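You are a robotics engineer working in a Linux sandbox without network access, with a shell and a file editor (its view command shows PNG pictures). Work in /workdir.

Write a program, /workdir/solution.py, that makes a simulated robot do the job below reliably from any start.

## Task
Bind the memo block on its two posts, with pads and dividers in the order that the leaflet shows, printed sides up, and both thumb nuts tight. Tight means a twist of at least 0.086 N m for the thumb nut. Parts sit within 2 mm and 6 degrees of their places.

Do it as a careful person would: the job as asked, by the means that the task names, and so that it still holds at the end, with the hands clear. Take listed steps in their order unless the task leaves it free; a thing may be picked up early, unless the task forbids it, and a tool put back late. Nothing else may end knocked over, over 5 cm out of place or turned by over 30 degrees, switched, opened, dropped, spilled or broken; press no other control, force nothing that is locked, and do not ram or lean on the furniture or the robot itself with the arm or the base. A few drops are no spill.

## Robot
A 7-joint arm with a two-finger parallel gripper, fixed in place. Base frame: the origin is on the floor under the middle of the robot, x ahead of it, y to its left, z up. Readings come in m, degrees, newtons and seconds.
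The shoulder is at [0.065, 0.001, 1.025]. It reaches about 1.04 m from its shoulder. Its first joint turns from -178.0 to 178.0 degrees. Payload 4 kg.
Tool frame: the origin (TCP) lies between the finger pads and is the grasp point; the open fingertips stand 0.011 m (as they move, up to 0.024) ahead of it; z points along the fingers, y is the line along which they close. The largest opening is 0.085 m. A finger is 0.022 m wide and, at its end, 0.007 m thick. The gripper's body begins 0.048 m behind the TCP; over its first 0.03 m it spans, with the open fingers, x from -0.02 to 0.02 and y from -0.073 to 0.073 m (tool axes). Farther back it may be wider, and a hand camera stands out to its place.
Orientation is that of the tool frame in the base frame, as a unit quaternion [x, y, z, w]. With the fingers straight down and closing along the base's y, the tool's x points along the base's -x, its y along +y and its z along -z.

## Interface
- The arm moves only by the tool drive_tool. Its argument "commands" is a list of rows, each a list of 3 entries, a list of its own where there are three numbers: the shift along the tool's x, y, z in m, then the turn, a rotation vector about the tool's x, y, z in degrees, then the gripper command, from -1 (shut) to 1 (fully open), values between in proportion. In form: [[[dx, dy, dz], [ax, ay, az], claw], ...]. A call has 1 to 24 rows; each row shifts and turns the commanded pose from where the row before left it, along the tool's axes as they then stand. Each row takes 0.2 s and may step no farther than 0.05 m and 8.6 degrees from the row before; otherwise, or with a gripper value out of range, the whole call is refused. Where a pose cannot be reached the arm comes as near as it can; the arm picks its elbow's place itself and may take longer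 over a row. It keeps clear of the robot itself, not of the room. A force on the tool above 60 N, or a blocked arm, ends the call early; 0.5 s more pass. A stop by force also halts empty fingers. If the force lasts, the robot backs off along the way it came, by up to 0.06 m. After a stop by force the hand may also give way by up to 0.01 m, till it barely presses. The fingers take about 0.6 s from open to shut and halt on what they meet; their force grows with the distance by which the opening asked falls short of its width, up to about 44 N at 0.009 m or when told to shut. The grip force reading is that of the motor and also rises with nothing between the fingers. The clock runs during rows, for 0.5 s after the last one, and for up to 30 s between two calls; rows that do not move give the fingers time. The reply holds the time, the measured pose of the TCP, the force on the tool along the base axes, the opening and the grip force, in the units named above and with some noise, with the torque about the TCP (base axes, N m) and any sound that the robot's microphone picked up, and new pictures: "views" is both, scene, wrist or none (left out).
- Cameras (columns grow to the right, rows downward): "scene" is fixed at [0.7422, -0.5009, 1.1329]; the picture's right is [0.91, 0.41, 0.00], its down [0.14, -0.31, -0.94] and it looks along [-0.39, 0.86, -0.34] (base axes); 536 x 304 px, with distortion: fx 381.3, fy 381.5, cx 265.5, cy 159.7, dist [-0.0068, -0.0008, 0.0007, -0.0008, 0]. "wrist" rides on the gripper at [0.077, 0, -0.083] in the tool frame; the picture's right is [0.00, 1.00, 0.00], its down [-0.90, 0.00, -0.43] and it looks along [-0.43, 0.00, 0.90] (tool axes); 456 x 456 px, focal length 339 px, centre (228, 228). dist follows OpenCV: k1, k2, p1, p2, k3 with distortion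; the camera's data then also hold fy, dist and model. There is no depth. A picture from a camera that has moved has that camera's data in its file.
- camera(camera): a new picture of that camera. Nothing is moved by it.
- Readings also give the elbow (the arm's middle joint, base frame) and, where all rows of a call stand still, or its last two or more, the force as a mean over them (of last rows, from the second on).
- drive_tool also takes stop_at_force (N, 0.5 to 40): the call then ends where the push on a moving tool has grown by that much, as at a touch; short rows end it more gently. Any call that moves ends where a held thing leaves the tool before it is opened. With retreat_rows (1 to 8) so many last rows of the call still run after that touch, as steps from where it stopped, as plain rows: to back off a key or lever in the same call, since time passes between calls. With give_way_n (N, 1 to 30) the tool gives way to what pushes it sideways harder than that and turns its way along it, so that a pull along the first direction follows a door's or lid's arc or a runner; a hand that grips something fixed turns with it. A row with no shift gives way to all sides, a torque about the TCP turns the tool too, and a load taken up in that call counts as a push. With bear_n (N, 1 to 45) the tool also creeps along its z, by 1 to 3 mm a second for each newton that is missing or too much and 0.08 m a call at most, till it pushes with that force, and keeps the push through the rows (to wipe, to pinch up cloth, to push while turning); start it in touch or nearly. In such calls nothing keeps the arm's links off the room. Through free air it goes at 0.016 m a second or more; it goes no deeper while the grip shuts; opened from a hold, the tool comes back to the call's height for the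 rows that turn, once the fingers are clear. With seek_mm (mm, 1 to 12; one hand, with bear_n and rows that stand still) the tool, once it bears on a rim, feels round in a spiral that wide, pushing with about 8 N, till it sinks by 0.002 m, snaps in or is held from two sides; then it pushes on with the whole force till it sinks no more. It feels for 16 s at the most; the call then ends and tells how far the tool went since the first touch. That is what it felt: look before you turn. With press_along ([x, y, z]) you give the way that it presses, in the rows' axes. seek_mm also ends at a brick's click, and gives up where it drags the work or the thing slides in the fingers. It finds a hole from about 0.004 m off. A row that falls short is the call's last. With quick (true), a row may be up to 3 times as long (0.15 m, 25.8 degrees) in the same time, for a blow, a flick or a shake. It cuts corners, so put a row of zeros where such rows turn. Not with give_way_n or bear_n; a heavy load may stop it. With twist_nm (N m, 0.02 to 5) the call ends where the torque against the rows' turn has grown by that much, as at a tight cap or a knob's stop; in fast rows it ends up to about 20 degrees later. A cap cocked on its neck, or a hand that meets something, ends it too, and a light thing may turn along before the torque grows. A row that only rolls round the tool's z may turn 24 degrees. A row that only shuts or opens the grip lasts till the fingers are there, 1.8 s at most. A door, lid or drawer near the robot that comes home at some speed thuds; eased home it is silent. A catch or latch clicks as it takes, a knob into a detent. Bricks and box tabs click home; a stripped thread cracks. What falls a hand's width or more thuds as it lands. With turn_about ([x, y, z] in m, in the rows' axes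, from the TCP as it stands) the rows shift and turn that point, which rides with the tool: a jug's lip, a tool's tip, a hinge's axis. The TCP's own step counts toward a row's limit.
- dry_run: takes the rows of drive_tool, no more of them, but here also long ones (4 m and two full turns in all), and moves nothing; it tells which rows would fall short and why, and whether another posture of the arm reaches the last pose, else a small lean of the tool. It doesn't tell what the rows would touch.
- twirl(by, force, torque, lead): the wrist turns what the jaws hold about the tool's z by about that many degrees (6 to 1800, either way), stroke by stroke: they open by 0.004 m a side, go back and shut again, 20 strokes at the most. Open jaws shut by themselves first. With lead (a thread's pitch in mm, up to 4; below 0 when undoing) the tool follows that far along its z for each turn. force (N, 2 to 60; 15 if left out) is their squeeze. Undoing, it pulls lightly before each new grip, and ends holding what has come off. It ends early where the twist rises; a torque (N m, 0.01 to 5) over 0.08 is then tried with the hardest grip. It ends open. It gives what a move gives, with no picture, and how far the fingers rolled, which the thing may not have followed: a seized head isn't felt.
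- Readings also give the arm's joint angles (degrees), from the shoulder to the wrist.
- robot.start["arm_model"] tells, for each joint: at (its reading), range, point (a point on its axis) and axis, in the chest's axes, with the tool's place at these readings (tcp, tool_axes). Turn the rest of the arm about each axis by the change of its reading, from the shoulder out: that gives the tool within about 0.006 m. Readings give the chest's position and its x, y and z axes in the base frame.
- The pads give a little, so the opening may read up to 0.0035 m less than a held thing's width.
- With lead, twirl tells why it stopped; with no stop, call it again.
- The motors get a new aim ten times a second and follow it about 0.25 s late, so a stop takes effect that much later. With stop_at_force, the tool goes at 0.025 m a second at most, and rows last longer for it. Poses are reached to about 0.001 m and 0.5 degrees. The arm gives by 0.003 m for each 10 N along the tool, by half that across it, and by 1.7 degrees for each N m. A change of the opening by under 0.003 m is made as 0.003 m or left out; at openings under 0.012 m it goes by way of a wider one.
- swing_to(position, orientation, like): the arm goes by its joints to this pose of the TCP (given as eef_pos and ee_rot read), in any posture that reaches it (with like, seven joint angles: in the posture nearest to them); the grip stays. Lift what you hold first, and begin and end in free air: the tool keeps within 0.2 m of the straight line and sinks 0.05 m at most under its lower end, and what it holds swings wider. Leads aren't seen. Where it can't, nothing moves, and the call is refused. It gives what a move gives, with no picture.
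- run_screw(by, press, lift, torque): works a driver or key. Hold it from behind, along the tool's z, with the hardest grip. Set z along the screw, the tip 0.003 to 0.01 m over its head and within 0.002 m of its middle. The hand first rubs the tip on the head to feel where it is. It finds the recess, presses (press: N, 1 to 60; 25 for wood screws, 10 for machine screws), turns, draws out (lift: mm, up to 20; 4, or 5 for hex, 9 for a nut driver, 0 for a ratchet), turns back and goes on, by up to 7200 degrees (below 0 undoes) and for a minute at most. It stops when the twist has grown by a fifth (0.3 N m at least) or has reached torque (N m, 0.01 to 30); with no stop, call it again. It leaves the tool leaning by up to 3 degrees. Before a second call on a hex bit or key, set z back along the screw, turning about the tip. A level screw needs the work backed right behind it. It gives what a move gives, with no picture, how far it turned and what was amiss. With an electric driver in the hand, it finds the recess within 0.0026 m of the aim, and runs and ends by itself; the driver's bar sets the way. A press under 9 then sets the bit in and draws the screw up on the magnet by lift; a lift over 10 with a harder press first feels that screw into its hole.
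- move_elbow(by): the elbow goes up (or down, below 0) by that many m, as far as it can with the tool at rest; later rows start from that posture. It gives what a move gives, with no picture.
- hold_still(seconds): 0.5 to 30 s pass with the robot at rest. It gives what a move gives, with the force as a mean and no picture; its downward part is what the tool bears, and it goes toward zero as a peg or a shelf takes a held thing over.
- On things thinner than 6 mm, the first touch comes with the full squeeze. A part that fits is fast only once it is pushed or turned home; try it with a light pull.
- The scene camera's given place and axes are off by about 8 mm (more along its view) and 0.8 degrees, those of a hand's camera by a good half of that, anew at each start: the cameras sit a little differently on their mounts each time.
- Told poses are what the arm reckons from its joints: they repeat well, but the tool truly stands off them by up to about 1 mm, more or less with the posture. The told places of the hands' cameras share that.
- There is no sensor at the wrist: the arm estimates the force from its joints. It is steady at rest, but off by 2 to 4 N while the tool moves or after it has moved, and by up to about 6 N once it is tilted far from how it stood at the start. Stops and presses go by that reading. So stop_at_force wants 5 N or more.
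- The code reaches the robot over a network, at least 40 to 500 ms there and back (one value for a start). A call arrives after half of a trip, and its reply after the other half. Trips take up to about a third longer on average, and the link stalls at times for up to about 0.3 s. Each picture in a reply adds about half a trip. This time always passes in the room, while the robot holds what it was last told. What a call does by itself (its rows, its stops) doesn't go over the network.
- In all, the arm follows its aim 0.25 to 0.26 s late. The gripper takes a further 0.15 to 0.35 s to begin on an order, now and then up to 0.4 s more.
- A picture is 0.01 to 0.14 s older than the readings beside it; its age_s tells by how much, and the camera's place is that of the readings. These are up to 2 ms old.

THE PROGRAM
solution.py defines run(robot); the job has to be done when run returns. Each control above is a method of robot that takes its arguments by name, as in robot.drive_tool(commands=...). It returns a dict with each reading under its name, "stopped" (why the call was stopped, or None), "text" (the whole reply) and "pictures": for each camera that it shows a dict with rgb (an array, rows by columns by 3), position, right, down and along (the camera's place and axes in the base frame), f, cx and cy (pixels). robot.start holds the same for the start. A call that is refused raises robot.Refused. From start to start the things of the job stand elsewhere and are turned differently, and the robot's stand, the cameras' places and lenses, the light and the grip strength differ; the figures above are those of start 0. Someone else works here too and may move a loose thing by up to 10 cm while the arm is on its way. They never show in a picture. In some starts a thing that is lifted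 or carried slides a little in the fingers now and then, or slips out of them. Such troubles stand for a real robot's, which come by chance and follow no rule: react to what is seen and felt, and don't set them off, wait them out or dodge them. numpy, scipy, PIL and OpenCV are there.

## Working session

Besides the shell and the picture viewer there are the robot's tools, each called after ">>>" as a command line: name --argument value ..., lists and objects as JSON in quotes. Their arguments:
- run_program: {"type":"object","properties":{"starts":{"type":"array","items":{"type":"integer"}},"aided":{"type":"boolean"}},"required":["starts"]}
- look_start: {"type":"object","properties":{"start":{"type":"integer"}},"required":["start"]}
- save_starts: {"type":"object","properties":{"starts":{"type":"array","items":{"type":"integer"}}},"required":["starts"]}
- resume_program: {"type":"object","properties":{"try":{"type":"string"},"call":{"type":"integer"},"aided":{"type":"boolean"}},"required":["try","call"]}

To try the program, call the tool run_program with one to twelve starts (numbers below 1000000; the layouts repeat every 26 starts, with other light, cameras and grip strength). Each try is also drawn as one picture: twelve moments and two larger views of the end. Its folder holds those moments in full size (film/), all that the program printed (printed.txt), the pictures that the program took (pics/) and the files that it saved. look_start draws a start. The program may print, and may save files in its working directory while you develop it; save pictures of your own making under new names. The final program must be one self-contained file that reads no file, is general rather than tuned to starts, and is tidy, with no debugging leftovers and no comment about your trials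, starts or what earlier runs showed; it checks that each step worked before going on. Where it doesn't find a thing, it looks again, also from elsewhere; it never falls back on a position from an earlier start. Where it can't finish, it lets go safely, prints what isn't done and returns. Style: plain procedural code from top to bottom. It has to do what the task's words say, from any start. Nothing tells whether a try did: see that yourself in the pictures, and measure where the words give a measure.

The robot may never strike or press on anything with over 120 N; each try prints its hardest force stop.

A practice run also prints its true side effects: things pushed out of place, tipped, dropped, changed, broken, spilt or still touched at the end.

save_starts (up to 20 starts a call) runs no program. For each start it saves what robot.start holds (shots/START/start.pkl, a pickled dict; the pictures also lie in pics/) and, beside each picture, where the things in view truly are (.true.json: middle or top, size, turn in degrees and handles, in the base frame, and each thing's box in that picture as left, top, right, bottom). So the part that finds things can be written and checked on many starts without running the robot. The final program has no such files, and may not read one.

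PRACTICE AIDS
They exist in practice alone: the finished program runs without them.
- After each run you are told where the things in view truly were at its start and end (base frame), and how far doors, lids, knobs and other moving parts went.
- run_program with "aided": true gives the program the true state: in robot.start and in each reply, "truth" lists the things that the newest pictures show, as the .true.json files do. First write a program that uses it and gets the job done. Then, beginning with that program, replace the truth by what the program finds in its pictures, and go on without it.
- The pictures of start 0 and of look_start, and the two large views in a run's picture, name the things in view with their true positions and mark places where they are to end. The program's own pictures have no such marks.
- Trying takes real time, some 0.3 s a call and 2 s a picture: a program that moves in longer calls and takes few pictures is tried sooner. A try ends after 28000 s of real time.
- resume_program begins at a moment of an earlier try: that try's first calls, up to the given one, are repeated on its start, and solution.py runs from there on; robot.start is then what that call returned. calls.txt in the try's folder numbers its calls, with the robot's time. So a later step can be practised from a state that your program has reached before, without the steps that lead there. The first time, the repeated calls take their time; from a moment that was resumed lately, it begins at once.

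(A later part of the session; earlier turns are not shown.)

>>> run_program --starts '[157,162,163,164,165,166,167,168,169,170,171,172]'

```text
start 157: the program ran to its end; ended at 1598 s after 748 calls; force stops 0; side effects: none; picture: runs/049_start157/film.png
truly, at the start (base frame, m): memo block base middle [0.453, 0.47, 0.773], turned 84.0 degrees; blue paper pad middle [0.334, 0.578, 0.755], turned -45.0 degrees; purple tab divider middle [0.695, 0.31, 0.754], turned -42.0 degrees; green paper pad middle [0.087, 0.645, 0.75], turned -57.0 degrees; teal tab divider middle [0.397, 0.64, 0.754], turned -45.0 degrees; yellow paper pad middle [0.566, 0.366, 0.742], turned -75.0 degrees; red tab divider middle [0.267, 0.51, 0.754], turned -45.0 degrees; orange paper pad middle [0.33, 0.779, 0.75], turned -11.0 degrees; white tab divider middle [0.807, 0.21, 0.754], turned -42.0 degrees; pink paper pad middle [0.221, 0.554, 0.757], turned 99.0 degrees; floral memo cover middle [0.792, 0.055, 0.749], turned 142.0 degrees; brass binding strip middle [0.688, 0.076, 0.754], turned -42.0 degrees; thumb nut middle [0.592, 0.094, 0.748], turned 3.0 degrees; thumb nut middle [0.466, 0.301, 0.746], turned 152.0 degrees; cover board middle [0.693, 0.194, 0.746], turned -42.0 degrees; memo block leaflet middle [0.695, 0.581, 0.873], turned -48.0 degrees
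truly, at the end (base frame, m): memo block base middle [0.452, 0.47, 0.773], turned 84.0 degrees; blue paper pad middle [0.45, 0.47, 0.768], turned 84.0 degrees; purple tab divider middle [0.454, 0.471, 0.771], turned 85.0 degrees; green paper pad middle [0.45, 0.471, 0.774], turned 85.0 degrees; teal tab divider middle [0.455, 0.47, 0.777], turned 84.0 degrees; yellow paper pad middle [0.45, 0.471, 0.78], turned 85.0 degrees; red tab divider middle [0.455, 0.47, 0.783], turned 84.0 degrees; orange paper pad middle [0.451, 0.471, 0.786], turned 85.0 degrees; white tab divider middle [0.454, 0.47, 0.789], turned 84.0 degrees; pink paper pad middle [0.45, 0.47, 0.792], turned 84.0 degrees; floral memo cover middle [0.45, 0.47, 0.796], turned 84.0 degrees; brass binding strip middle [0.433, 0.472, 0.798], turned 84.0 degrees; thumb nut middle [0.437, 0.508, 0.806], turned 4.0 degrees; thumb nut middle [0.43, 0.436, 0.806], turned 139.0 degrees
stack 11 nuts 2 views 143 cpu 120

start 162: the program ran to its end; ended at 1288 s after 640 calls; force stops 0; side effects: none; picture: runs/049_start162/film.png
truly, at the start (base frame, m): memo block base middle [0.466, 0.306, 0.773], turned 178.0 degrees; blue paper pad middle [0.075, 0.486, 0.746], turned 130.0 degrees; purple tab divider middle [0.715, 0.181, 0.754], turned -47.0 degrees; green paper pad middle [0.2, 0.546, 0.753], turned 69.0 degrees; teal tab divider middle [0.397, 0.499, 0.754], turned -45.0 degrees; yellow paper pad middle [0.646, 0.207, 0.755], turned 30.0 degrees; red tab divider middle [0.267, 0.368, 0.754], turned -45.0 degrees; orange paper pad middle [0.293, 0.607, 0.755], turned -45.0 degrees; white tab divider middle [0.817, 0.071, 0.754], turned -47.0 degrees; pink paper pad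 middle [0.385, 0.661, 0.742], turned 132.0 degrees; floral memo cover middle [0.851, 0.002, 0.752], turned -162.0 degrees; brass binding strip middle [0.685, -0.052, 0.754], turned -47.0 degrees; thumb nut middle [0.477, 0.153, 0.746], turned -173.0 degrees; thumb nut middle [0.734, -0.048, 0.752], turned -56.0 degrees; pad board middle [0.281, 0.489, 0.746], turned -45.0 degrees
truly, at the end (base frame, m): memo block base middle [0.465, 0.306, 0.773], turned 178.0 degrees; blue paper pad middle [0.465, 0.304, 0.768], turned 178.0 degrees; purple tab divider middle [0.465, 0.308, 0.771], turned 177.0 degrees; green paper pad middle [0.465, 0.304, 0.774], turned 178.0 degrees; teal tab divider middle [0.466, 0.308, 0.777], turned 177.0 degrees; yellow paper pad middle [0.464, 0.303, 0.78], turned 178.0 degrees; red tab divider middle [0.466, 0.308, 0.783], turned 178.0 degrees; orange paper pad middle [0.465, 0.303, 0.786], turned 177.0 degrees; white tab divider middle [0.465, 0.307, 0.789], turned 177.0 degrees; pink paper pad middle [0.465, 0.303, 0.792], turned 177.0 degrees; floral memo cover middle [0.465, 0.304, 0.796], turned 177.0 degrees; brass binding strip middle [0.464, 0.287, 0.798], turned -3.0 degrees; thumb nut middle [0.5, 0.285, 0.806], turned 173.0 degrees; thumb nut middle [0.428, 0.288, 0.806], turned -6.0 degrees
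stack 11 nuts 2 views 109 cpu 73

start 163: the program ran to its end; ended at 1398 s after 691 calls; force stops 0; side effects: none; picture: runs/049_start163/film.png
truly, at the start (base frame, m): memo block base middle [0.494, 0.457, 0.773], turned 116.0 degrees; blue paper pad middle [0.199, 0.46, 0.757], turned -175.0 degrees; purple tab divider middle [0.67, 0.308, 0.754], turned -44.0 degrees; green paper pad middle [0.093, 0.547, 0.748], turned -129.0 degrees; teal tab divider middle [0.345, 0.575, 0.754], turned -49.0 degrees; yellow paper pad middle [0.874, 0.207, 0.751], turned -145.0 degrees; red tab divider middle [0.206, 0.455, 0.754], turned -49.0 degrees; orange paper pad middle [0.376, 0.743, 0.742], turned 93.0 degrees; white tab divider middle [0.777, 0.203, 0.754], turned -44.0 degrees; pink paper pad middle [0.34, 0.52, 0.756], turned -144.0 degrees; floral memo cover middle [0.459, 0.184, 0.745], turned 137.0 degrees; brass binding strip middle [0.651, 0.075, 0.754], turned -44.0 degrees; thumb nut middle [0.378, 0.359, 0.746], turned 70.0 degrees; thumb nut middle [0.541, 0.209, 0.752], turned 22.0 degrees; pad board middle [0.23, 0.575, 0.746], turned -49.0 degrees
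truly, at the end (base frame, m): memo block base middle [0.492, 0.457, 0.773], turned 116.0 degrees; blue paper pad middle [0.49, 0.456, 0.768], turned 116.0 degrees; green paper pad middle [0.49, 0.456, 0.774], turned 115.0 degrees; teal tab divider middle [0.494, 0.458, 0.777], turned 115.0 degrees; yellow paper pad middle [0.491, 0.456, 0.78], turned 115.0 degrees; red tab divider middle [0.494, 0.458, 0.783], turned 116.0 degrees; orange paper pad middle [0.491, 0.457, 0.786], turned 116.0 degrees; white tab divider middle [0.494, 0.458, 0.789], turned 115.0 degrees; pink paper pad middle [0.491, 0.457, 0.792], turned 115.0 degrees; floral memo cover middle [0.491, 0.457, 0.796], turned 116.0 degrees; brass binding strip middle [0.475, 0.45, 0.798], turned 115.0 degrees; thumb nut middle [0.491, 0.417, 0.806], turned 36.0 degrees; thumb nut middle [0.459, 0.482, 0.806], turned 4.0 degrees
stack 11 nuts 2 views 121 cpu 87

start 164: the program ran to its end; ended at 1464 s after 733 calls; force stops 0; side effects: none; picture: runs/049_start164/film.png
truly, at the start (base frame, m): memo block base middle [0.477, 0.356, 0.773], turned -143.0 degrees; blue paper pad middle [0.207, 0.692, 0.754], turned -125.0 degrees; purple tab divider middle [0.672, 0.253, 0.754], turned -44.0 degrees; green paper pad middle [0.161, 0.531, 0.754], turned 132.0 degrees; teal tab divider middle [0.366, 0.586, 0.754], turned -39.0 degrees; yellow paper pad middle [0.621, 0.231, 0.756], turned -6.0 degrees; red tab divider middle [0.25, 0.444, 0.754], turned -40.0 degrees; orange paper pad middle [0.324, 0.653, 0.756], turned 22.0 degrees; white tab divider middle [0.779, 0.148, 0.754], turned -44.0 degrees; pink paper pad middle [0.297, 0.376, 0.75], turned -140.0 degrees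; floral memo cover middle [0.733, -0.011, 0.749], turned 97.0 degrees; brass binding strip middle [0.653, 0.019, 0.754], turned -44.0 degrees; thumb nut middle [0.578, 0.428, 0.746], turned -7.0 degrees; thumb nut middle [0.929, 0.237, 0.746], turned 95.0 degrees; cover board middle [0.664, 0.137, 0.746], turned -44.0 degrees
truly, at the end (base frame, m): memo block base middle [0.478, 0.353, 0.773], turned -143.0 degrees; blue paper pad middle [0.479, 0.352, 0.768], turned -144.0 degrees; purple tab divider middle [0.477, 0.355, 0.771], turned -143.0 degrees; green paper pad middle [0.479, 0.352, 0.774], turned -143.0 degrees; teal tab divider middle [0.477, 0.355, 0.777], turned -142.0 degrees; yellow paper pad middle [0.479, 0.352, 0.78], turned -143.0 degrees; red tab divider middle [0.477, 0.355, 0.783], turned -143.0 degrees; orange paper pad middle [0.479, 0.352, 0.786], turned -143.0 degrees; white tab divider middle [0.477, 0.355, 0.789], turned -143.0 degrees; pink paper pad middle [0.479, 0.352, 0.792], turned -143.0 degrees; floral memo cover middle [0.48, 0.352, 0.796], turned -143.0 degrees; brass binding strip middle [0.489, 0.339, 0.798], turned 37.0 degrees; thumb nut middle [0.518, 0.36, 0.806], turned -20.0 degrees; thumb nut middle [0.461, 0.317, 0.806], turned 22.0 degrees
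stack 11 nuts 2 views 123 cpu 87

start 165: the program ran to its end; ended at 1586 s after 763 calls; force stops 0; side effects: none; picture: runs/049_start165/film.png
truly, at the start (base frame, m): memo block base middle [0.458, 0.417, 0.773], turned 8.0 degrees; blue paper pad middle [0.276, 0.738, 0.747], turned -161.0 degrees; purple tab divider middle [0.64, 0.326, 0.754], turned -45.0 degrees; green paper pad middle [0.027, 0.62, 0.752], turned 150.0 degrees; teal tab divider middle [0.33, 0.593, 0.754], turned -49.0 degrees; yellow paper pad middle [0.781, 0.36, 0.742], turned 95.0 degrees; red tab divider middle [0.192, 0.472, 0.754], turned -49.0 degrees; orange paper pad middle [0.21, 0.467, 0.757], turned 135.0 degrees; white tab divider middle [0.746, 0.22, 0.754], turned -45.0 degrees; pink paper pad middle [0.141, 0.662, 0.754], turned -36.0 degrees; floral memo cover middle [0.567, 0.312, 0.753], turned 143.0 degrees; brass binding strip middle [0.619, 0.093, 0.754], turned -45.0 degrees; thumb nut middle [0.571, 0.046, 0.746], turned -124.0 degrees; thumb nut middle [0.396, 0.301, 0.746], turned -5.0 degrees; pad board middle [0.214, 0.592, 0.746], turned -49.0 degrees
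truly, at the end (base frame, m): memo block base middle [0.458, 0.417, 0.773], turned 8.0 degrees; blue paper pad middle [0.458, 0.419, 0.768], turned 8.0 degrees; purple tab divider middle [0.459, 0.415, 0.771], turned 8.0 degrees; green paper pad middle [0.458, 0.419, 0.774], turned 8.0 degrees; teal tab divider middle [0.458, 0.416, 0.777], turned 8.0 degrees; yellow paper pad middle [0.458, 0.42, 0.78], turned 8.0 degrees; red tab divider middle [0.459, 0.416, 0.783], turned 8.0 degrees; orange paper pad middle [0.458, 0.42, 0.786], turned 8.0 degrees; white tab divider middle [0.458, 0.415, 0.789], turned 8.0 degrees; pink paper pad middle [0.458, 0.42, 0.792], turned 8.0 degrees; floral memo cover middle [0.458, 0.419, 0.796], turned 8.0 degrees; brass binding strip middle [0.456, 0.436, 0.798], turned 8.0 degrees; thumb nut middle [0.491, 0.441, 0.806], turned -126.0 degrees; thumb nut middle [0.42, 0.431, 0.806], turned -54.0 degrees
stack 11 nuts 2 views 128 cpu 96

start 166: the program ran to its end; ended at 1171 s after 598 calls; force stops 0; side effects: none; picture: runs/049_start166/film.png
truly, at the start (base frame, m): memo block base middle [0.442, 0.414, 0.773], turned -34.0 degrees; blue paper pad middle [0.3, 0.54, 0.757], turned 73.0 degrees; purple tab divider middle [0.603, 0.285, 0.754], turned -42.0 degrees; green paper pad middle [0.22, 0.37, 0.75], turned 167.0 degrees; teal tab divider middle [0.309, 0.588, 0.754], turned -42.0 degrees; yellow paper pad middle [0.717, 0.125, 0.756], turned 27.0 degrees; red tab divider middle [0.187, 0.45, 0.754], turned -42.0 degrees; orange paper pad middle [0.283, 0.677, 0.753], turned 39.0 degrees; white tab divider middle [0.714, 0.185, 0.754], turned -42.0 degrees; pink paper pad middle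 [0.029, 0.601, 0.752], turned 2.0 degrees; floral memo cover middle [0.636, -0.007, 0.753], turned -102.0 degrees; brass binding strip middle [0.594, 0.051, 0.754], turned -42.0 degrees; thumb nut middle [0.374, 0.308, 0.746], turned -112.0 degrees; thumb nut middle [0.308, 0.307, 0.746], turned -20.0 degrees; cover board middle [0.6, 0.169, 0.746], turned -42.0 degrees
truly, at the end (base frame, m): memo block base middle [0.444, 0.416, 0.773], turned -33.0 degrees; blue paper pad middle [0.445, 0.418, 0.768], turned -33.0 degrees; purple tab divider middle [0.442, 0.415, 0.771], turned -34.0 degrees; green paper pad middle [0.445, 0.418, 0.774], turned -33.0 degrees; teal tab divider middle [0.442, 0.414, 0.777], turned -34.0 degrees; yellow paper pad middle [0.445, 0.418, 0.78], turned -33.0 degrees; red tab divider middle [0.443, 0.415, 0.783], turned -34.0 degrees; orange paper pad middle [0.445, 0.418, 0.786], turned -33.0 degrees; white tab divider middle [0.443, 0.414, 0.789], turned -33.0 degrees; pink paper pad middle [0.445, 0.418, 0.792], turned -34.0 degrees; floral memo cover middle [0.445, 0.418, 0.796], turned -34.0 degrees; brass binding strip middle [0.454, 0.432, 0.798], turned -33.0 degrees; thumb nut middle [0.424, 0.452, 0.806], turned -128.0 degrees; thumb nut middle [0.484, 0.412, 0.806], turned -62.0 degrees; memo block leaflet middle [0.573, 0.562, 0.873], turned -45.0 degrees
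stack 11 nuts 2 views 102 cpu 69

start 167: the program ran to its end; ended at 1578 s after 762 calls; force stops 0; side effects: none; picture: runs/049_start167/film.png
truly, at the start (base frame, m): memo block base middle [0.586, 0.048, 0.773], turned -146.0 degrees; blue paper pad middle [0.398, 0.246, 0.757], turned 27.0 degrees; purple tab divider middle [0.622, -0.155, 0.754], turned -91.0 degrees; green paper pad middle [0.419, 0.479, 0.751], turned 94.0 degrees; teal tab divider middle [0.603, 0.236, 0.754], turned -100.0 degrees; yellow paper pad middle [0.433, 0.001, 0.742], turned 60.0 degrees; red tab divider middle [0.421, 0.267, 0.754], turned -100.0 degrees; orange paper pad middle [0.592, 0.217, 0.757], turned 52.0 degrees; white tab divider middle [0.619, -0.305, 0.754], turned -91.0 degrees; pink paper pad middle [0.559, 0.455, 0.754], turned 74.0 degrees; floral memo cover middle [0.574, -0.131, 0.753], turned 29.0 degrees; brass binding strip middle [0.439, -0.301, 0.754], turned -91.0 degrees; thumb nut middle [0.473, -0.408, 0.746], turned 40.0 degrees; thumb nut middle [0.445, -0.102, 0.752], turned -135.0 degrees; pad board middle [0.528, 0.325, 0.746], turned -100.0 degrees
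truly, at the end (base frame, m): memo block base middle [0.588, 0.045, 0.773], turned -147.0 degrees; blue paper pad middle [0.59, 0.044, 0.768], turned -147.0 degrees; purple tab divider middle [0.588, 0.047, 0.771], turned -147.0 degrees; green paper pad middle [0.59, 0.043, 0.774], turned -147.0 degrees; teal tab divider middle [0.588, 0.047, 0.777], turned -146.0 degrees; yellow paper pad middle [0.59, 0.043, 0.78], turned -146.0 degrees; red tab divider middle [0.588, 0.047, 0.783], turned -147.0 degrees; orange paper pad middle [0.59, 0.043, 0.786], turned -146.0 degrees; white tab divider middle [0.587, 0.047, 0.789], turned -147.0 degrees; pink paper pad middle [0.589, 0.044, 0.792], turned -147.0 degrees; floral memo cover middle [0.59, 0.043, 0.796], turned -147.0 degrees; brass binding strip middle [0.599, 0.029, 0.798], turned 33.0 degrees; thumb nut middle [0.629, 0.049, 0.806], turned 54.0 degrees; thumb nut middle [0.569, 0.009, 0.806], turned -168.0 degrees; memo block leaflet middle [0.809, 0.008, 0.873], turned -89.0 degrees
stack 11 nuts 2 views 145 cpu 103

start 168: the program ran to its end; ended at 1740 s after 968 calls; force stops 0; side effects: none; picture: runs/049_start168/film.png
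truly, at the start (base frame, m): memo block base middle [0.555, 0.416, 0.773], turned -24.0 degrees; blue paper pad middle [0.345, 0.845, 0.742], turned 110.0 degrees; purple tab divider middle [0.711, 0.326, 0.754], turned -45.0 degrees; green paper pad middle [0.089, 0.676, 0.752], turned 160.0 degrees; teal tab divider middle [0.376, 0.636, 0.754], turned -49.0 degrees; yellow paper pad middle [0.793, 0.296, 0.754], turned 123.0 degrees; red tab divider middle [0.238, 0.515, 0.754], turned -49.0 degrees; orange paper pad middle [0.459, 0.537, 0.742], turned -168.0 degrees; white tab divider middle [0.816, 0.22, 0.754], turned -46.0 degrees; pink paper pad middle [0.328, 0.459, 0.751], turned 145.0 degrees; floral memo cover middle [0.778, 0.028, 0.745], turned -160.0 degrees; brass binding strip middle [0.689, 0.092, 0.754], turned -45.0 degrees; thumb nut middle [0.515, 0.202, 0.75], turned 30.0 degrees; thumb nut middle [0.492, 0.267, 0.746], turned 98.0 degrees
truly, at the end (base frame, m): memo block base middle [0.556, 0.417, 0.773], turned -25.0 degrees; blue paper pad middle [0.557, 0.419, 0.768], turned -25.0 degrees; purple tab divider middle [0.555, 0.415, 0.771], turned -25.0 degrees; green paper pad middle [0.556, 0.418, 0.774], turned -25.0 degrees; teal tab divider middle [0.555, 0.415, 0.777], turned -24.0 degrees; yellow paper pad middle [0.557, 0.418, 0.78], turned -24.0 degrees; red tab divider middle [0.555, 0.415, 0.783], turned -25.0 degrees; orange paper pad middle [0.557, 0.419, 0.786], turned -25.0 degrees; white tab divider middle [0.555, 0.414, 0.789], turned -24.0 degrees; pink paper pad middle [0.557, 0.418, 0.792], turned -24.0 degrees; floral memo cover middle [0.557, 0.418, 0.796], turned -24.0 degrees; brass binding strip middle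 [0.564, 0.434, 0.798], turned -24.0 degrees; thumb nut middle [0.596, 0.419, 0.806], turned 15.0 degrees; thumb nut middle [0.531, 0.449, 0.806], turned 71.0 degrees
stack 11 nuts 2 views 166 cpu 148

start 169: the program ran to its end; ended at 1205 s after 625 calls; force stops 0; side effects: none; picture: runs/049_start169/film.png
truly, at the start (base frame, m): memo block base middle [0.375, 0.452, 0.773], turned 115.0 degrees; blue paper pad middle [0.209, 0.722, 0.752], turned -108.0 degrees; purple tab divider middle [0.569, 0.326, 0.754], turned -45.0 degrees; green paper pad middle [-0.005, 0.572, 0.753], turned 39.0 degrees; teal tab divider middle [0.229, 0.626, 0.754], turned -48.0 degrees; yellow paper pad middle [0.553, 0.109, 0.756], turned -74.0 degrees; red tab divider middle [0.093, 0.502, 0.754], turned -48.0 degrees; orange paper pad middle [0.124, 0.815, 0.75], turned 29.0 degrees; white tab divider middle [0.675, 0.22, 0.754], turned -45.0 degrees; pink paper pad middle [0.063, 0.677, 0.755], turned -48.0 degrees; floral memo cover middle [0.524, 0.278, 0.752], turned 46.0 degrees; brass binding strip middle [0.548, 0.093, 0.754], turned -45.0 degrees; thumb nut middle [0.448, 0.091, 0.746], turned 103.0 degrees; thumb nut middle [0.279, 0.408, 0.746], turned 98.0 degrees
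truly, at the end (base frame, m): memo block base middle [0.374, 0.451, 0.773], turned 115.0 degrees; blue paper pad middle [0.372, 0.45, 0.768], turned 115.0 degrees; purple tab divider middle [0.376, 0.452, 0.771], turned 115.0 degrees; green paper pad middle [0.372, 0.45, 0.774], turned 115.0 degrees; teal tab divider middle [0.375, 0.452, 0.777], turned 115.0 degrees; yellow paper pad middle [0.372, 0.45, 0.78], turned 115.0 degrees; red tab divider middle [0.375, 0.452, 0.783], turned 115.0 degrees; orange paper pad middle [0.372, 0.451, 0.786], turned 115.0 degrees; white tab divider middle [0.375, 0.452, 0.789], turned 115.0 degrees; pink paper pad middle [0.372, 0.451, 0.792], turned 115.0 degrees; floral memo cover middle [0.372, 0.451, 0.796], turned 115.0 degrees; brass binding strip middle [0.356, 0.443, 0.798], turned 115.0 degrees; thumb nut middle [0.341, 0.476, 0.806], turned 126.0 degrees; thumb nut middle [0.372, 0.411, 0.806], turned 51.0 degrees; cover board middle [0.56, 0.211, 0.746], turned -45.0 degrees
stack 11 nuts 2 views 109 cpu 76

start 170: the program ran to its end; ended at 1353 s after 720 calls; force stops 0; side effects: none; picture: runs/049_start170/film.png
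truly, at the start (base frame, m): memo block base middle [0.593, 0.428, 0.773], turned -46.0 degrees; blue paper pad middle [0.467, 0.487, 0.742], turned 50.0 degrees; purple tab divider middle [0.764, 0.283, 0.754], turned -46.0 degrees; green paper pad middle [0.151, 0.643, 0.753], turned -126.0 degrees; teal tab divider middle [0.407, 0.575, 0.754], turned -52.0 degrees; yellow paper pad middle [0.523, 0.305, 0.742], turned 38.0 degrees; red tab divider middle [0.261, 0.461, 0.759], turned -52.0 degrees; orange paper pad middle [0.309, 0.773, 0.749], turned 166.0 degrees; white tab divider middle [0.869, 0.175, 0.754], turned -46.0 degrees; pink paper pad middle [0.22, 0.469, 0.754], turned -141.0 degrees; floral memo cover middle [0.749, 0.03, 0.756], turned -145.0 degrees; brass binding strip middle [0.74, 0.05, 0.754], turned -46.0 degrees; thumb nut middle [0.376, 0.389, 0.746], turned -116.0 degrees; thumb nut middle [0.617, 0.07, 0.746], turned 85.0 degrees; cover board middle [0.754, 0.168, 0.746], turned -46.0 degrees
truly, at the end (base frame, m): memo block base middle [0.594, 0.429, 0.773], turned -48.0 degrees; blue paper pad middle [0.596, 0.431, 0.768], turned -48.0 degrees; purple tab divider middle [0.593, 0.428, 0.771], turned -48.0 degrees; green paper pad middle [0.596, 0.431, 0.774], turned -48.0 degrees; teal tab divider middle [0.593, 0.428, 0.777], turned -48.0 degrees; yellow paper pad middle [0.596, 0.431, 0.78], turned -48.0 degrees; red tab divider middle [0.593, 0.428, 0.783], turned -48.0 degrees; orange paper pad middle [0.596, 0.431, 0.786], turned -48.0 degrees; white tab divider middle [0.593, 0.428, 0.789], turned -48.0 degrees; pink paper pad middle [0.595, 0.431, 0.792], turned -48.0 degrees; floral memo cover middle [0.596,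 0.431, 0.796], turned -48.0 degrees; brass binding strip middle [0.609, 0.442, 0.798], turned -48.0 degrees; thumb nut middle [0.584, 0.469, 0.806], turned -166.0 degrees; thumb nut middle [0.632, 0.415, 0.806], turned 71.0 degrees
stack 11 nuts 2 views 121 cpu 88

start 171: the program ran to its end; ended at 1292 s after 698 calls; force stops 0; side effects: none; picture: runs/049_start171/film.png
truly, at the start (base frame, m): memo block base middle [0.37, 0.389, 0.773], turned 14.0 degrees; blue paper pad middle [0.275, 0.303, 0.742], turned 137.0 degrees; purple tab divider middle [0.64, 0.257, 0.754], turned -46.0 degrees; green paper pad middle [0.177, 0.696, 0.755], turned 124.0 degrees; teal tab divider middle [0.326, 0.569, 0.754], turned -44.0 degrees; yellow paper pad middle [0.738, 0.105, 0.754], turned 140.0 degrees; red tab divider middle [0.196, 0.439, 0.754], turned -45.0 degrees; orange paper pad middle [0.282, 0.806, 0.742], turned -140.0 degrees; white tab divider middle [0.745, 0.15, 0.754], turned -46.0 degrees; pink paper pad middle [0.332, 0.664, 0.751], turned 71.0 degrees; floral memo cover middle [0.701, 0.002, 0.75], turned -83.0 degrees; brass binding strip middle [0.617, 0.024, 0.754], turned -46.0 degrees; thumb nut middle [0.481, 0.281, 0.746], turned -110.0 degrees; thumb nut middle [0.42, 0.276, 0.746], turned 163.0 degrees; cover board middle [0.63, 0.142, 0.746], turned -46.0 degrees
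truly, at the end (base frame, m): memo block base middle [0.369, 0.39, 0.773], turned 13.0 degrees; blue paper pad middle [0.368, 0.392, 0.768], turned 13.0 degrees; purple tab divider middle [0.37, 0.388, 0.771], turned 13.0 degrees; green paper pad middle [0.369, 0.393, 0.774], turned 13.0 degrees; teal tab divider middle [0.37, 0.388, 0.777], turned 13.0 degrees; yellow paper pad middle [0.37, 0.392, 0.78], turned 14.0 degrees; red tab divider middle [0.37, 0.388, 0.783], turned 13.0 degrees; orange paper pad middle [0.369, 0.392, 0.786], turned 13.0 degrees; white tab divider middle [0.37, 0.388, 0.789], turned 13.0 degrees; pink paper pad middle [0.369, 0.393, 0.792], turned 13.0 degrees; floral memo cover middle [0.368, 0.392, 0.796], turned 13.0 degrees; brass binding strip middle [0.366, 0.408, 0.798], turned 13.0 degrees; thumb nut middle [0.4, 0.417, 0.806], turned -128.0 degrees; thumb nut middle [0.33, 0.401, 0.806], turned 158.0 degrees; memo block leaflet middle [0.607, 0.526, 0.873], turned -45.0 degrees
stack 11 nuts 2 views 119 cpu 84

start 172: the program ran to its end; ended at 1509 s after 677 calls; force stops 0; side effects: none; picture: runs/049_start172/film.png
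truly, at the start (base frame, m): memo block base middle [0.399, 0.408, 0.773], turned -64.0 degrees; blue paper pad middle [0.237, 0.513, 0.755], turned 155.0 degrees; purple tab divider middle [0.618, 0.288, 0.754], turned -49.0 degrees; green paper pad middle [0.073, 0.509, 0.753], turned -2.0 degrees; yellow paper pad middle [0.748, 0.178, 0.757], turned -123.0 degrees; red tab divider middle [0.152, 0.486, 0.754], turned -44.0 degrees; orange paper pad middle [0.29, 0.606, 0.757], turned -42.0 degrees; white tab divider middle [0.716, 0.175, 0.754], turned -49.0 degrees; pink paper pad middle [0.084, 0.701, 0.755], turned 138.0 degrees; floral memo cover middle [0.538, 0.083, 0.755], turned -129.0 degrees; brass binding strip middle [0.58, 0.057, 0.754], turned -49.0 degrees; thumb nut middle [0.647, 0.119, 0.752], turned -91.0 degrees; thumb nut middle [0.512, 0.423, 0.746], turned -5.0 degrees; memo block leaflet middle [0.576, 0.567, 0.873], turned -43.0 degrees; cover board middle [0.601, 0.174, 0.746], turned -49.0 degrees
truly, at the end (base frame, m): memo block base middle [0.4, 0.408, 0.773], turned -64.0 degrees; blue paper pad middle [0.402, 0.409, 0.768], turned -64.0 degrees; purple tab divider middle [0.398, 0.408, 0.771], turned -65.0 degrees; green paper pad middle [0.402, 0.409, 0.774], turned -64.0 degrees; teal tab divider middle [0.398, 0.407, 0.777], turned -65.0 degrees; yellow paper pad middle [0.402, 0.409, 0.78], turned -64.0 degrees; red tab divider middle [0.399, 0.408, 0.783], turned -64.0 degrees; orange paper pad middle [0.402, 0.41, 0.786], turned -65.0 degrees; white tab divider middle [0.398, 0.407, 0.789], turned -65.0 degrees; pink paper pad middle [0.401, 0.409, 0.792], turned -64.0 degrees; floral memo cover middle [0.402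, 0.409, 0.796], turned -64.0 degrees; brass binding strip middle [0.417, 0.417, 0.798], turned 115.0 degrees; thumb nut middle [0.433, 0.384, 0.806], turned -71.0 degrees; thumb nut middle [0.402, 0.449, 0.806], turned 24.0 degrees
stack 11 nuts 2 views 113 cpu 75
```

```bash
cd /workdir; cp -r src /tmp/src_049; cat show.sh; for s in 157 162 163 164 165 166 167 168 169 170 171 172; do echo "== $s"; grep -E "SHORT|ODD|NO ROUTE|slide_free [a-z]|stand_up$|turn_over|take_off|press_down ->|is_mistaken|look_for_base ->|thread_on -> False|screw_on -> False|turn_face|Traceback|look_for -> False" runs/049_start$s/log.txt | cut -c1-110 | awk '{$1=$1};1' | head -30; done
```

```text
#!/bin/sh
# brief log: only anomalies
for s in "$@"; do f=$(ls -d runs/*start$s | tail -1); echo "== $f"; python3 - $f/log.txt <<'P'
import sys,re
L=open(sys.argv[1]).read().split('\n'); out=[]
for l in L:
    t=l[11:].strip()
    bad=False
    if re.match(r'(SHORT|ODD|NO ROUTE|route|Traceback|File|look_for|press_down|drag_|read_order)',t) or 'Error' in l: bad='->' in t or not re.match(r'look_for|press_down|drag_',t)
    if t.startswith('ODD') and int(l[:5])<30: bad=False
    if re.match(r'(thread_on|hover_over_posts|screw_on|take_stock|refit_base|find_base|calibrate_at_base).*-> (False|None)',t): bad=True
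    if t.startswith('refit_held') and ('None' in t or float(re.search(r'-> ([\d.]+)',t)[1])>2): bad=True
    if t.startswith('is_seated') and ('False' in t or float(re.search(r'flat([\d.]+)',t)[1])<.7): bad=True
    if t.startswith('feel') and int(l[:5])>60 and float(re.search(r'-> (-?[\d.]+)',t)[1])>1.2: bad=True
    if t.startswith('ease_down') and float(re.search(r'of ([\d.]+)',t)[1])-float(re.search(r'-> (-?[\d.]+)',t)[1])>1: bad=True
    if re.match('tighten|take_off|unearth|slide_free|plan_slide|turn_face|turn_over|toppling',t): bad=True
    if t.startswith('best_grasp') and ('None' in t or float(re.search(r'cost([\d.]+)',t)[1])>3.5): bad=True
    pass
    if bad: out.append((l[:11]+t)[:170])
print('\n'.join(out[:int(__import__('os').environ.get('N',30))]), '\n..%d'%len(out))
P
done
== 157
27 v5 ODD [46.6, -9.2, -0.3, 136.5, -0.8, -11.4, 0.9] bend -12 roll -0
866 v104 look_for_base -> True
913 v109 look_for_base -> False
928 v110 thread_on -> False
== 162
20 v5 ODD [36.7, -9.3, 1.3, 136.5, -0.9, -11.3, 0.9] bend -12 roll -0
620 v75 press_down -> True
== 163
24 v5 ODD [51.8, -9.4, 4.7, 136.3, -5.2, -10.7, 5.5] bend -11 roll -0
104 v13 SHORT stopped in row 6: the held thing left the tool; the commanded pose is now the measured one
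107 v13 thread_on -> False
114 v15 slide_free blue
124 v15 SHORT clock: 124.4|eef_pos: [0.4814, 0.4354, 0.8362]|ee_rot: [0.377, 0.919, 0.053, -0.108]|contac
128 v15 SHORT clock: 127.5|eef_pos: [0.3873, 0.3455, 0.9995]|ee_rot: [0.378, 0.918, 0.045, -0.113]|contac
142 v15 SHORT clock: 142.0|eef_pos: [0.3958, 0.3615, 0.7659]|ee_rot: [0.375, 0.919, 0.053, -0.108]|contac
144 v15 SHORT clock: 144.1|eef_pos: [0.3924, 0.3586, 0.7997]|ee_rot: [0.375, 0.919, 0.047, -0.112]|contac
289 v34 SHORT stopped in row 11: the held thing left the tool; the commanded pose is now the measured one
292 v34 thread_on -> False
483 v58 thread_on -> False
== 164
24 v5 ODD [48.1, -9.2, -0.8, 136.3, 3.8, -10.9, -3.6] bend -11 roll 0
== 165
22 v5 ODD [51.7, -9.3, 4.6, 136.6, -2.7, -11.4, 3.2] bend -11 roll 0
112 v13 thread_on -> False
296 v33 thread_on -> False
734 v81 SHORT stopped in row 4: the held thing left the tool; the commanded pose is now the measured one
737 v81 thread_on -> False
744 v83 slide_free white
758 v83 SHORT clock: 757.8|eef_pos: [0.3521, 0.3289, 0.768]|ee_rot: [0.993, -0.018, 0.12, 0.002]|contact_
== 166
23 v5 ODD [100.7, -14.1, 40.0, 137.5, -47.8, -17.4, 50.3] bend -11 roll -0
459 v62 SHORT clock: 458.8|eef_pos: [0.4436, 0.4168, 0.8164]|ee_rot: [0.293, 0.948, 0.037, -0.116]|contact
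463 v62 SHORT clock: 462.9|eef_pos: [0.443, 0.4161, 0.8453]|ee_rot: [0.293, 0.948, 0.037, -0.116]|contact_
== 167
23 v5 ODD [-9.4, -9.2, -9.9, 136.2, 12.8, -11.4, -13.2] bend -11 roll -0
289 v35 SHORT clock: 288.9|eef_pos: [0.5849, 0.0482, 0.801]|ee_rot: [-0.289, 0.949, -0.036, -0.117]|contac
296 v35 SHORT clock: 296.3|eef_pos: [0.5514, 0.0791, 0.8586]|ee_rot: [0.916, -0.379, 0.121, 0.049]|contact
640 v76 press_down -> False
643 v77 thread_on -> False
918 v115 look_for_base -> False
932 v116 thread_on -> False
== 168
23 v5 ODD [47.2, -9.3, 0.9, 136.2, 2.7, -10.6, -2.4] bend -11 roll 0
172 v21 slide_free yellow
187 v21 SHORT clock: 187.4|eef_pos: [0.7666, 0.3467, 0.7785]|ee_rot: [0.947, 0.177, 0.263, -0.046]|conta
189 v21 SHORT clock: 189.3|eef_pos: [0.7628, 0.3482, 0.8117]|ee_rot: [0.949, 0.177, 0.258, -0.047]|conta
199 v24 turn_face -> None
265 v30 SHORT clock: 264.8|eef_pos: [0.7914, 0.3245, 0.7702]|ee_rot: [0.972, -0.095, 0.212, 0.042]|contac
266 v30 SHORT stopped in row 4: the held thing left the tool; the commanded pose is now the measured one
276 v32 slide_free yellow
288 v32 SHORT clock: 288.4|eef_pos: [0.7562, 0.3609, 0.7789]|ee_rot: [0.97, 0.206, 0.124, -0.025]|contac
290 v32 SHORT clock: 290.4|eef_pos: [0.7535, 0.3612, 0.8113]|ee_rot: [0.971, 0.206, 0.119, -0.026]|conta
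296 v34 slide_free yellow
308 v34 SHORT clock: 308.3|eef_pos: [0.796, 0.3243, 0.8099]|ee_rot: [0.939, 0.227, 0.251, -0.062]|contac
391 v45 SHORT clock: 390.6|eef_pos: [0.0521, 0.6511, 0.8625]|ee_rot: [0.94, 0.315, 0.124, -0.041]|contact_
507 v60 slide_free yellow
521 v60 SHORT clock: 521.2|eef_pos: [0.6858, 0.3524, 0.7729]|ee_rot: [0.95, -0.169, 0.258, 0.045]|contact
531 v62 slide_free yellow
545 v63 slide_free yellow
557 v63 SHORT clock: 557.2|eef_pos: [0.7857, 0.315, 0.809]|ee_rot: [0.938, 0.225, 0.254, -0.063]|contact_
583 v65 SHORT clock: 582.8|eef_pos: [0.7944, 0.3215, 0.7717]|ee_rot: [0.969, -0.074, 0.223, 0.078]|contact
587 v65 SHORT clock: 587.0|eef_pos: [0.7926, 0.3188, 0.8009]|ee_rot: [0.97, -0.074, 0.218, 0.078]|contact
593 v67 slide_free yellow
604 v67 SHORT clock: 603.5|eef_pos: [0.7451, 0.3559, 0.7771]|ee_rot: [0.969, 0.211, 0.126, -0.021]|contac
605 v67 SHORT clock: 605.4|eef_pos: [0.7403, 0.3572, 0.8089]|ee_rot: [0.97, 0.21, 0.118, -0.023]|contact_
872 v104 turn_over
875 v104 SHORT stopped in row 9: the held thing left the tool; the commanded pose is now the measured one w
878 v104 turn_over -> None
944 v115 turn_over
952 v115 turn_face -> None
954 v115 turn_over -> None
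== 169
18 v5 ODD [56.1, -9.4, 6.4, 136.5, -5.9, -11.2, 6.2] bend -11 roll 0
448 v59 SHORT stopped in row 7: the held thing left the tool; the commanded pose is now the measured one w
578 v77 SHORT stopped in row 22: the held thing left the tool; the commanded pose is now the measured one
580 v77 thread_on -> False
== 170
24 v5 ODD [40.2, -9.1, -1.3, 136.5, 3.7, -11.6, -3.5] bend -12 roll -0
310 v40 SHORT stopped in row 16: the held thing left the tool; the commanded pose is now the measured one
313 v40 thread_on -> False
492 v64 slide_free orange
506 v64 SHORT clock: 505.9|eef_pos: [0.4336, 0.7421, 0.7693]|ee_rot: [0.939, 0.225, 0.254, -0.062]|contac
508 v64 SHORT clock: 507.8|eef_pos: [0.4326, 0.7407, 0.8004]|ee_rot: [0.939, 0.226, 0.252, -0.059]|contac
531 v66 SHORT clock: 530.9|eef_pos: [0.3946, 0.7512, 0.7629]|ee_rot: [0.917, 0.085, 0.388, -0.038]|contact
534 v66 SHORT clock: 533.7|eef_pos: [0.3954, 0.7494, 0.7898]|ee_rot: [0.917, 0.086, 0.387, -0.034]|contact
536 v67 SHORT stopped in row 1: the held thing left the tool; the commanded pose is now the measured one w
== 171
23 v5 ODD [47.6, -9.2, 1.0, 136.5, 0.5, -11.4, -0.5] bend -12 roll 0
462 v61 SHORT stopped in row 16: the held thing left the tool; the commanded pose is now the measured one
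465 v61 thread_on -> False
487 v65 SHORT stopped in row 5: the held thing left the tool; the commanded pose is now the measured one
490 v65 thread_on -> False
648 v87 press_down -> True
678 v91 SHORT stopped in row 22: the held thing left the tool; the commanded pose is now the measured one
681 v91 thread_on -> False
743 v101 SHORT stopped in row 4: the held thing left the tool; the commanded pose is now the measured one w
995 v114 ODD [86.0, 46.0, 50.4, 97.6, -41.7, 57.3, -174.2] bend 46 roll 150
1230 v119 ODD [74.1, 48.6, 42.0, 85.5, -35.4, 59.5, -173.6] bend 52 roll 159
1232 v119 ODD [74.5, 48.9, 42.9, 85.6, -36.3, 59.8, -172.9] bend 52 roll 159
1233 v119 ODD [75.9, 49.8, 45.8, 85.4, -38.6, 61.1, -171.3] bend 52 roll 159
1235 v119 ODD [75.9, 49.8, 45.8, 85.4, -38.6, 61.1, -171.3] bend 52 roll 159
1236 v119 ODD [75.8, 49.9, 45.7, 85.5, -38.6, 61.0, -171.3] bend 52 roll 159
== 172
26 v5 ODD [48.2, -9.2, 0.6, 136.4, 3.9, -11.1, -3.6] bend -11 roll 1
178 v19 SHORT stopped in row 11: the held thing left the tool; the commanded pose is now the measured one
182 v19 thread_on -> False
731 v77 press_down -> False
```

```bash
cd /workdir && grep -n "" runs/049_start168/log.txt | sed -n '/pick_up purple/,/v70/p' | grep -E "yellow|SHORT|feel|turn_f|refit_held" | sed 's/|ee_rot.*want/ want/' | cut -c1-200 | head -90
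```

```text
34:  133 v17   lying_on purple -> [yellow] 
35:  133 v17   pick_up yellow False 1
37:  137 v18    best_grasp yellow -> plan(skew28/-16 spin180 lean30 shift11 depth4.5 cost5.7 roll-62 INDIRECT) (794.0 297.4 756.9 y123.4 t19.9) sh0.99
38:  144 v19    best_grasp yellow -> plan(skew28/-16 spin180 lean30 shift11 depth5.0 cost5.7 roll-62 INDIRECT) (794.0 297.2 756.8 y123.4 t19.1) sh0.94
39:  155 v19    feel  -> 0.23m  z764.6
45:  168 v20   lying_on purple -> [yellow] 
46:  168 v20   pick_up yellow False 1
48:  172 v21    best_grasp yellow -> plan(skew20/0 spin180 lean54 shift-3 depth5.2 cost4.6 roll-46 INDIRECT) (807.7 296.6 754.7 y143.0 t18.3) sh0.98
49:  172 v21    slide_free yellow
50:  172 v21     plan_slide yellow ->  (798.2 301.1 781.3 y21.6 t30.0)[-36.94  47.28   0.  ]False
51:  184 v21     feel  -> 4.20m  z781.7
52:  187 v21     SHORT clock: 187.4|eef_pos: [0.7666, 0.3467, 0.7785] want (761.2 348.4 777.3 y21.6 t30.0) at (766.6 347.0 778.4 y21.3 t31.0) [36.4, 62.7, 20.3, 63.5, -28.2, 26.7, 11.6]
53:  189 v21     SHORT clock: 189.3|eef_pos: [0.7628, 0.3482, 0.8117] want (766.6 347.0 818.4 y21.3 t31.0) at (762.8 348.5 811.6 y21.2 t30.4) [37.0, 59.8, 21.5, 63.1, -27.1, 30.5, 10.3]
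58:  192 v22   lying_on purple -> [yellow] 
59:  192 v22   pick_up yellow False 1
60:  195 v23    lying_on yellow -> [white] 
62:  199 v24     turn_face -> None 
65:  213 v25     feel  -> -0.36m  z764.3
66:  219 v26     refit_held  -> 10.19m (-6.7 0.7 19.9 y-159.9 t52.7) gap54.0 F21 sh0.05 0.77
72:  232 v27     refit_held  -> 2.28m (-8.0 0.3 19.5 y-164.1 t52.5) gap53.2 F19 sh0.21 0.84
73:  234 v27     feel  -> -0.19m  z764.6
78:  240 v28   lying_on purple -> [yellow] 
79:  240 v28   pick_up yellow False 1
80:  246 v29    best_grasp yellow -> plan(skew28/-4 spin180 lean30 shift-19 depth4.9 cost4.9 roll-42 INDIRECT) (779.2 332.7 752.6 y139.4 t9.1) sh0.99
81:  251 v30    best_grasp yellow -> plan(skew28/-4 spin180 lean30 shift-19 depth5.5 cost4.9 roll-43 INDIRECT) (779.0 332.9 752.5 y139.5 t9.2) sh0.97
82:  262 v30    feel  -> -0.03m  z765.1
83:  265 v30    SHORT clock: 264.8|eef_pos: [0.7914, 0.3245, 0.7702] want (790.5 322.0 764.6 y-11.0 t24.9) at (791.2 324.7 770.2 y-10.6 t25.0) [36.0, 74.5, 21.7, 32.9, -2.3, 56.9, -43.3]
84:  266 v30    SHORT stopped in row 4: the held thing left the tool; the commanded pose is now the measured one want (792.0 324.9 802.2 y-10.6 t25.0) at (792.2 321.9 784.1 y-10.7 t24.9) [35.6, 73.6, 
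90:  272 v31   lying_on purple -> [yellow] 
91:  272 v31   pick_up yellow False 1
92:  276 v32    best_grasp yellow -> plan(skew20/0 spin180 lean30 shift6 depth4.8 cost3.5 roll-47 INDIRECT) (780.7 323.8 752.4 y144.4 t8.1) sh0.97
93:  276 v32    slide_free yellow
94:  276 v32     plan_slide yellow ->  (777.8 331.0 778.9 y24.2 t14.0)[-25.38  30.92   0.  ]False
95:  285 v32     feel  -> 3.30m  z777.9
96:  288 v32     SHORT clock: 288.4|eef_pos: [0.7562, 0.3609, 0.7789] want (752.4 362.0 774.9 y24.2 t14.0) at (756.2 361.2 778.7 y24.0 t14.5) [28.9, 72.3, 5.1, 31.1, -4.3, 62.1, -2.4]
97:  290 v32     SHORT clock: 290.4|eef_pos: [0.7535, 0.3612, 0.8113] want (756.2 361.2 818.7 y24.0 t14.5) at (753.5 361.5 811.1 y23.9 t14.0) [28.8, 70.6, 5.0, 29.0, -4.3, 66.4, -2.5]
102:  293 v33   lying_on purple -> [yellow] 
103:  293 v33   pick_up yellow False 1
104:  296 v34    best_grasp yellow -> None (758.1 352.7 752.6 y144.3 t7.1) sh0.99
105:  296 v34    slide_free yellow
106:  296 v34     plan_slide yellow ->  (763.2 346.4 778.4 y26.8 t30.0)[ 32.5  -23.32   0.  ]False
107:  303 v34     feel  -> 2.70m  z778.0
108:  308 v34     SHORT clock: 308.3|eef_pos: [0.796, 0.3243, 0.8099] want (795.6 325.5 814.9 y27.2 t30.3) at (795.9 324.5 809.5 y27.1 t30.0) [22.7, 61.8, -0.4, 55.7, -3.7, 32.5, 7.0]
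115:  328 v36   feel  -> 0.00m  z767.5
116:  332 v37   refit_held  -> 8.08m (29.0 3.3 27.6 y-172.9 t36.2) gap50.4 F18 sh0.11 0.71
121:  337 v38   refit_held  -> 0.00m (29.0 3.3 27.6 y-172.9 t36.2) gap50.4 F22 sh0.71 0.73
122:  339 v38   feel  -> 0.43m  z772.4
127:  355 v40   feel  -> -0.93m  z771.2
128:  359 v41   refit_held  -> 0.39m (-5.0 -0.0 15.8 y-0.1 t14.3) gap52.0 F21 sh0.79 0.86
133:  365 v42    refit_held  -> 0.00m (-5.0 -0.0 15.8 y-0.1 t14.3) gap52.0 F21 sh0.87 0.88
135:  368 v43    refit_held  -> 0.00m (-5.0 -0.0 15.8 y-0.1 t14.3) gap52.0 F21 sh0.85 0.86
138:  379 v44   refit_held  -> 0.00m (-5.0 -0.0 15.8 y-0.1 t14.3) gap52.0 F21 sh0.82 0.81
142:  391 v45   SHORT clock: 390.6|eef_pos: [0.0521, 0.6511, 0.8625] want (50.5 646.9 864.6 y37.5 t15.0) at (51.9 651.4 862.1 y37.1 t15.0) [101.9, 50.2, 11.0, 65.3, 5.2, 57.3, -60.8]
147:  417 v47   feel  -> -0.06m  z771.9
148:  422 v48   refit_held  -> 1.19m (-5.1 -0.0 17.2 y-0.1 t14.2) gap52.0 F21 sh0.71 0.91
153:  431 v49    refit_held  -> 0.00m (-5.1 -0.0 17.2 y-0.1 t14.2) gap52.0 F21 sh0.82 0.84
155:  434 v50    refit_held  -> 0.00m (-5.1 -0.0 17.2 y-0.1 t14.2) gap52.0 F21 sh0.83 0.81
158:  444 v51   refit_held  -> 0.00m (-5.1 -0.0 17.2 y-0.1 t14.2) gap52.0 F21 sh0.78 0.78
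164:  468 v54   feel  -> -0.32m  z772.8
165:  473 v55   refit_held  -> 1.24m (-17.3 0.1 13.3 y179.9 t13.8) gap52.0 F21 sh0.58 0.83
170:  481 v56    refit_held  -> 0.00m (-17.3 0.1 13.3 y179.9 t13.8) gap52.0 F21 sh0.84 0.80
172:  484 v57    refit_held  -> 0.00m (-17.3 0.1 13.3 y179.9 t13.8) gap52.0 F21 sh0.87 0.85
175:  495 v58   refit_held  -> 0.00m (-17.3 0.1 13.3 y179.9 t13.8) gap52.0 F21 sh0.80 0.84
178:  503 v59  pick_up yellow True
179:  507 v60   best_grasp yellow -> None (787.4 340.6 748.5 y140.8 t7.9) sh0.99
180:  507 v60   slide_free yellow
181:  507 v60    plan_slide yellow ->  (771.5 339.2 776.1 y-19.9 t30.0)[-88.85  14.36   0.  ]False
182:  516 v60    feel  -> 5.40m touch z777.0
183:  521 v60    SHORT clock: 521.2|eef_pos: [0.6858, 0.3524, 0.7729] want (683.3 354.4 777.0 y-20.0 t30.1) at (685.8 352.5 772.8 y-20.2 t30.4) [47.7, 62.5, 16.7, 63.9, 18.1, 41.0, -74.3]
186:  523 v60  pick_up yellow True
188:  527 v61  pick_up yellow True
189:  531 v62   best_grasp yellow -> None (756.3 353.4 749.9 y143.4 t7.0) sh1.00
190:  531 v62   slide_free yellow
191:  531 v62    plan_slide yellow ->  (761.3 346.9 775.9 y26.9 t30.0)[ 32.1  -23.86   0.  ]False
192:  537 v62    feel  -> 4.00m touch z776.5
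195:  541 v62  pick_up yellow True
196:  545 v63   best_grasp yellow -> None (756.1 353.1 749.9 y142.8 t7.9) sh0.95
197:  545 v63   slide_free yellow
198:  545 v63    plan_slide yellow ->  (761.1 346.5 776.1 y26.9 t30.0)[ 24.52 -31.61   0.  ]False
199:  552 v63    feel  -> 3.80m  z776.0
200:  557 v63    SHORT clock: 557.2|eef_pos: [0.7857, 0.315, 0.809] want (786.2 318.7 814.9 y26.9 t30.6) at (785.5 315.5 808.8 y26.9 t30.4) [17.1, 60.9, -12.6, 60.1, 15.1, 29.9, -4.4]
203:  557 v63  pick_up yellow True
204:  560 v64   best_grasp yellow -> plan(skew28/0 spin180 lean30 shift-27 depth5.5 cost8.9 roll-41 INDIRECT) (774.1 333.2 749.7 y141.1 t7.1) sh0.98
205:  565 v65   best_grasp yellow -> plan(skew28/0 spin180 lean30 shift-27 depth4.4 cost8.9 roll-41 INDIRECT) (774.0 333.4 749.5 y141.1 t8.0) sh0.97
206:  576 v65   feel  -> -0.22m  z765.5
207:  583 v65   SHORT clock: 582.8|eef_pos: [0.7944, 0.3215, 0.7717] want (792.5 319.6 765.7 y-7.0 t27.0) at (794.4 321.8 771.6 y-7.0 t27.3) [33.7, 76.2, 8.4, 28.2, 16.4, 61.3, -47.7]
209:  587 v65    SHORT clock: 587.0|eef_pos: [0.7926, 0.3188, 0.8009] want (794.4 321.8 806.6 y-7.0 t27.3) at (792.6 319.1 800.8 y-7.0 t26.8) [33.4, 73.9, 8.1, 27.9, 16.0, 63.8, -46.2]
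212:  587 v65  unearth yellow
213:  587 v65   look_for yellow
216:  590 v66  pick_up yellow True
```

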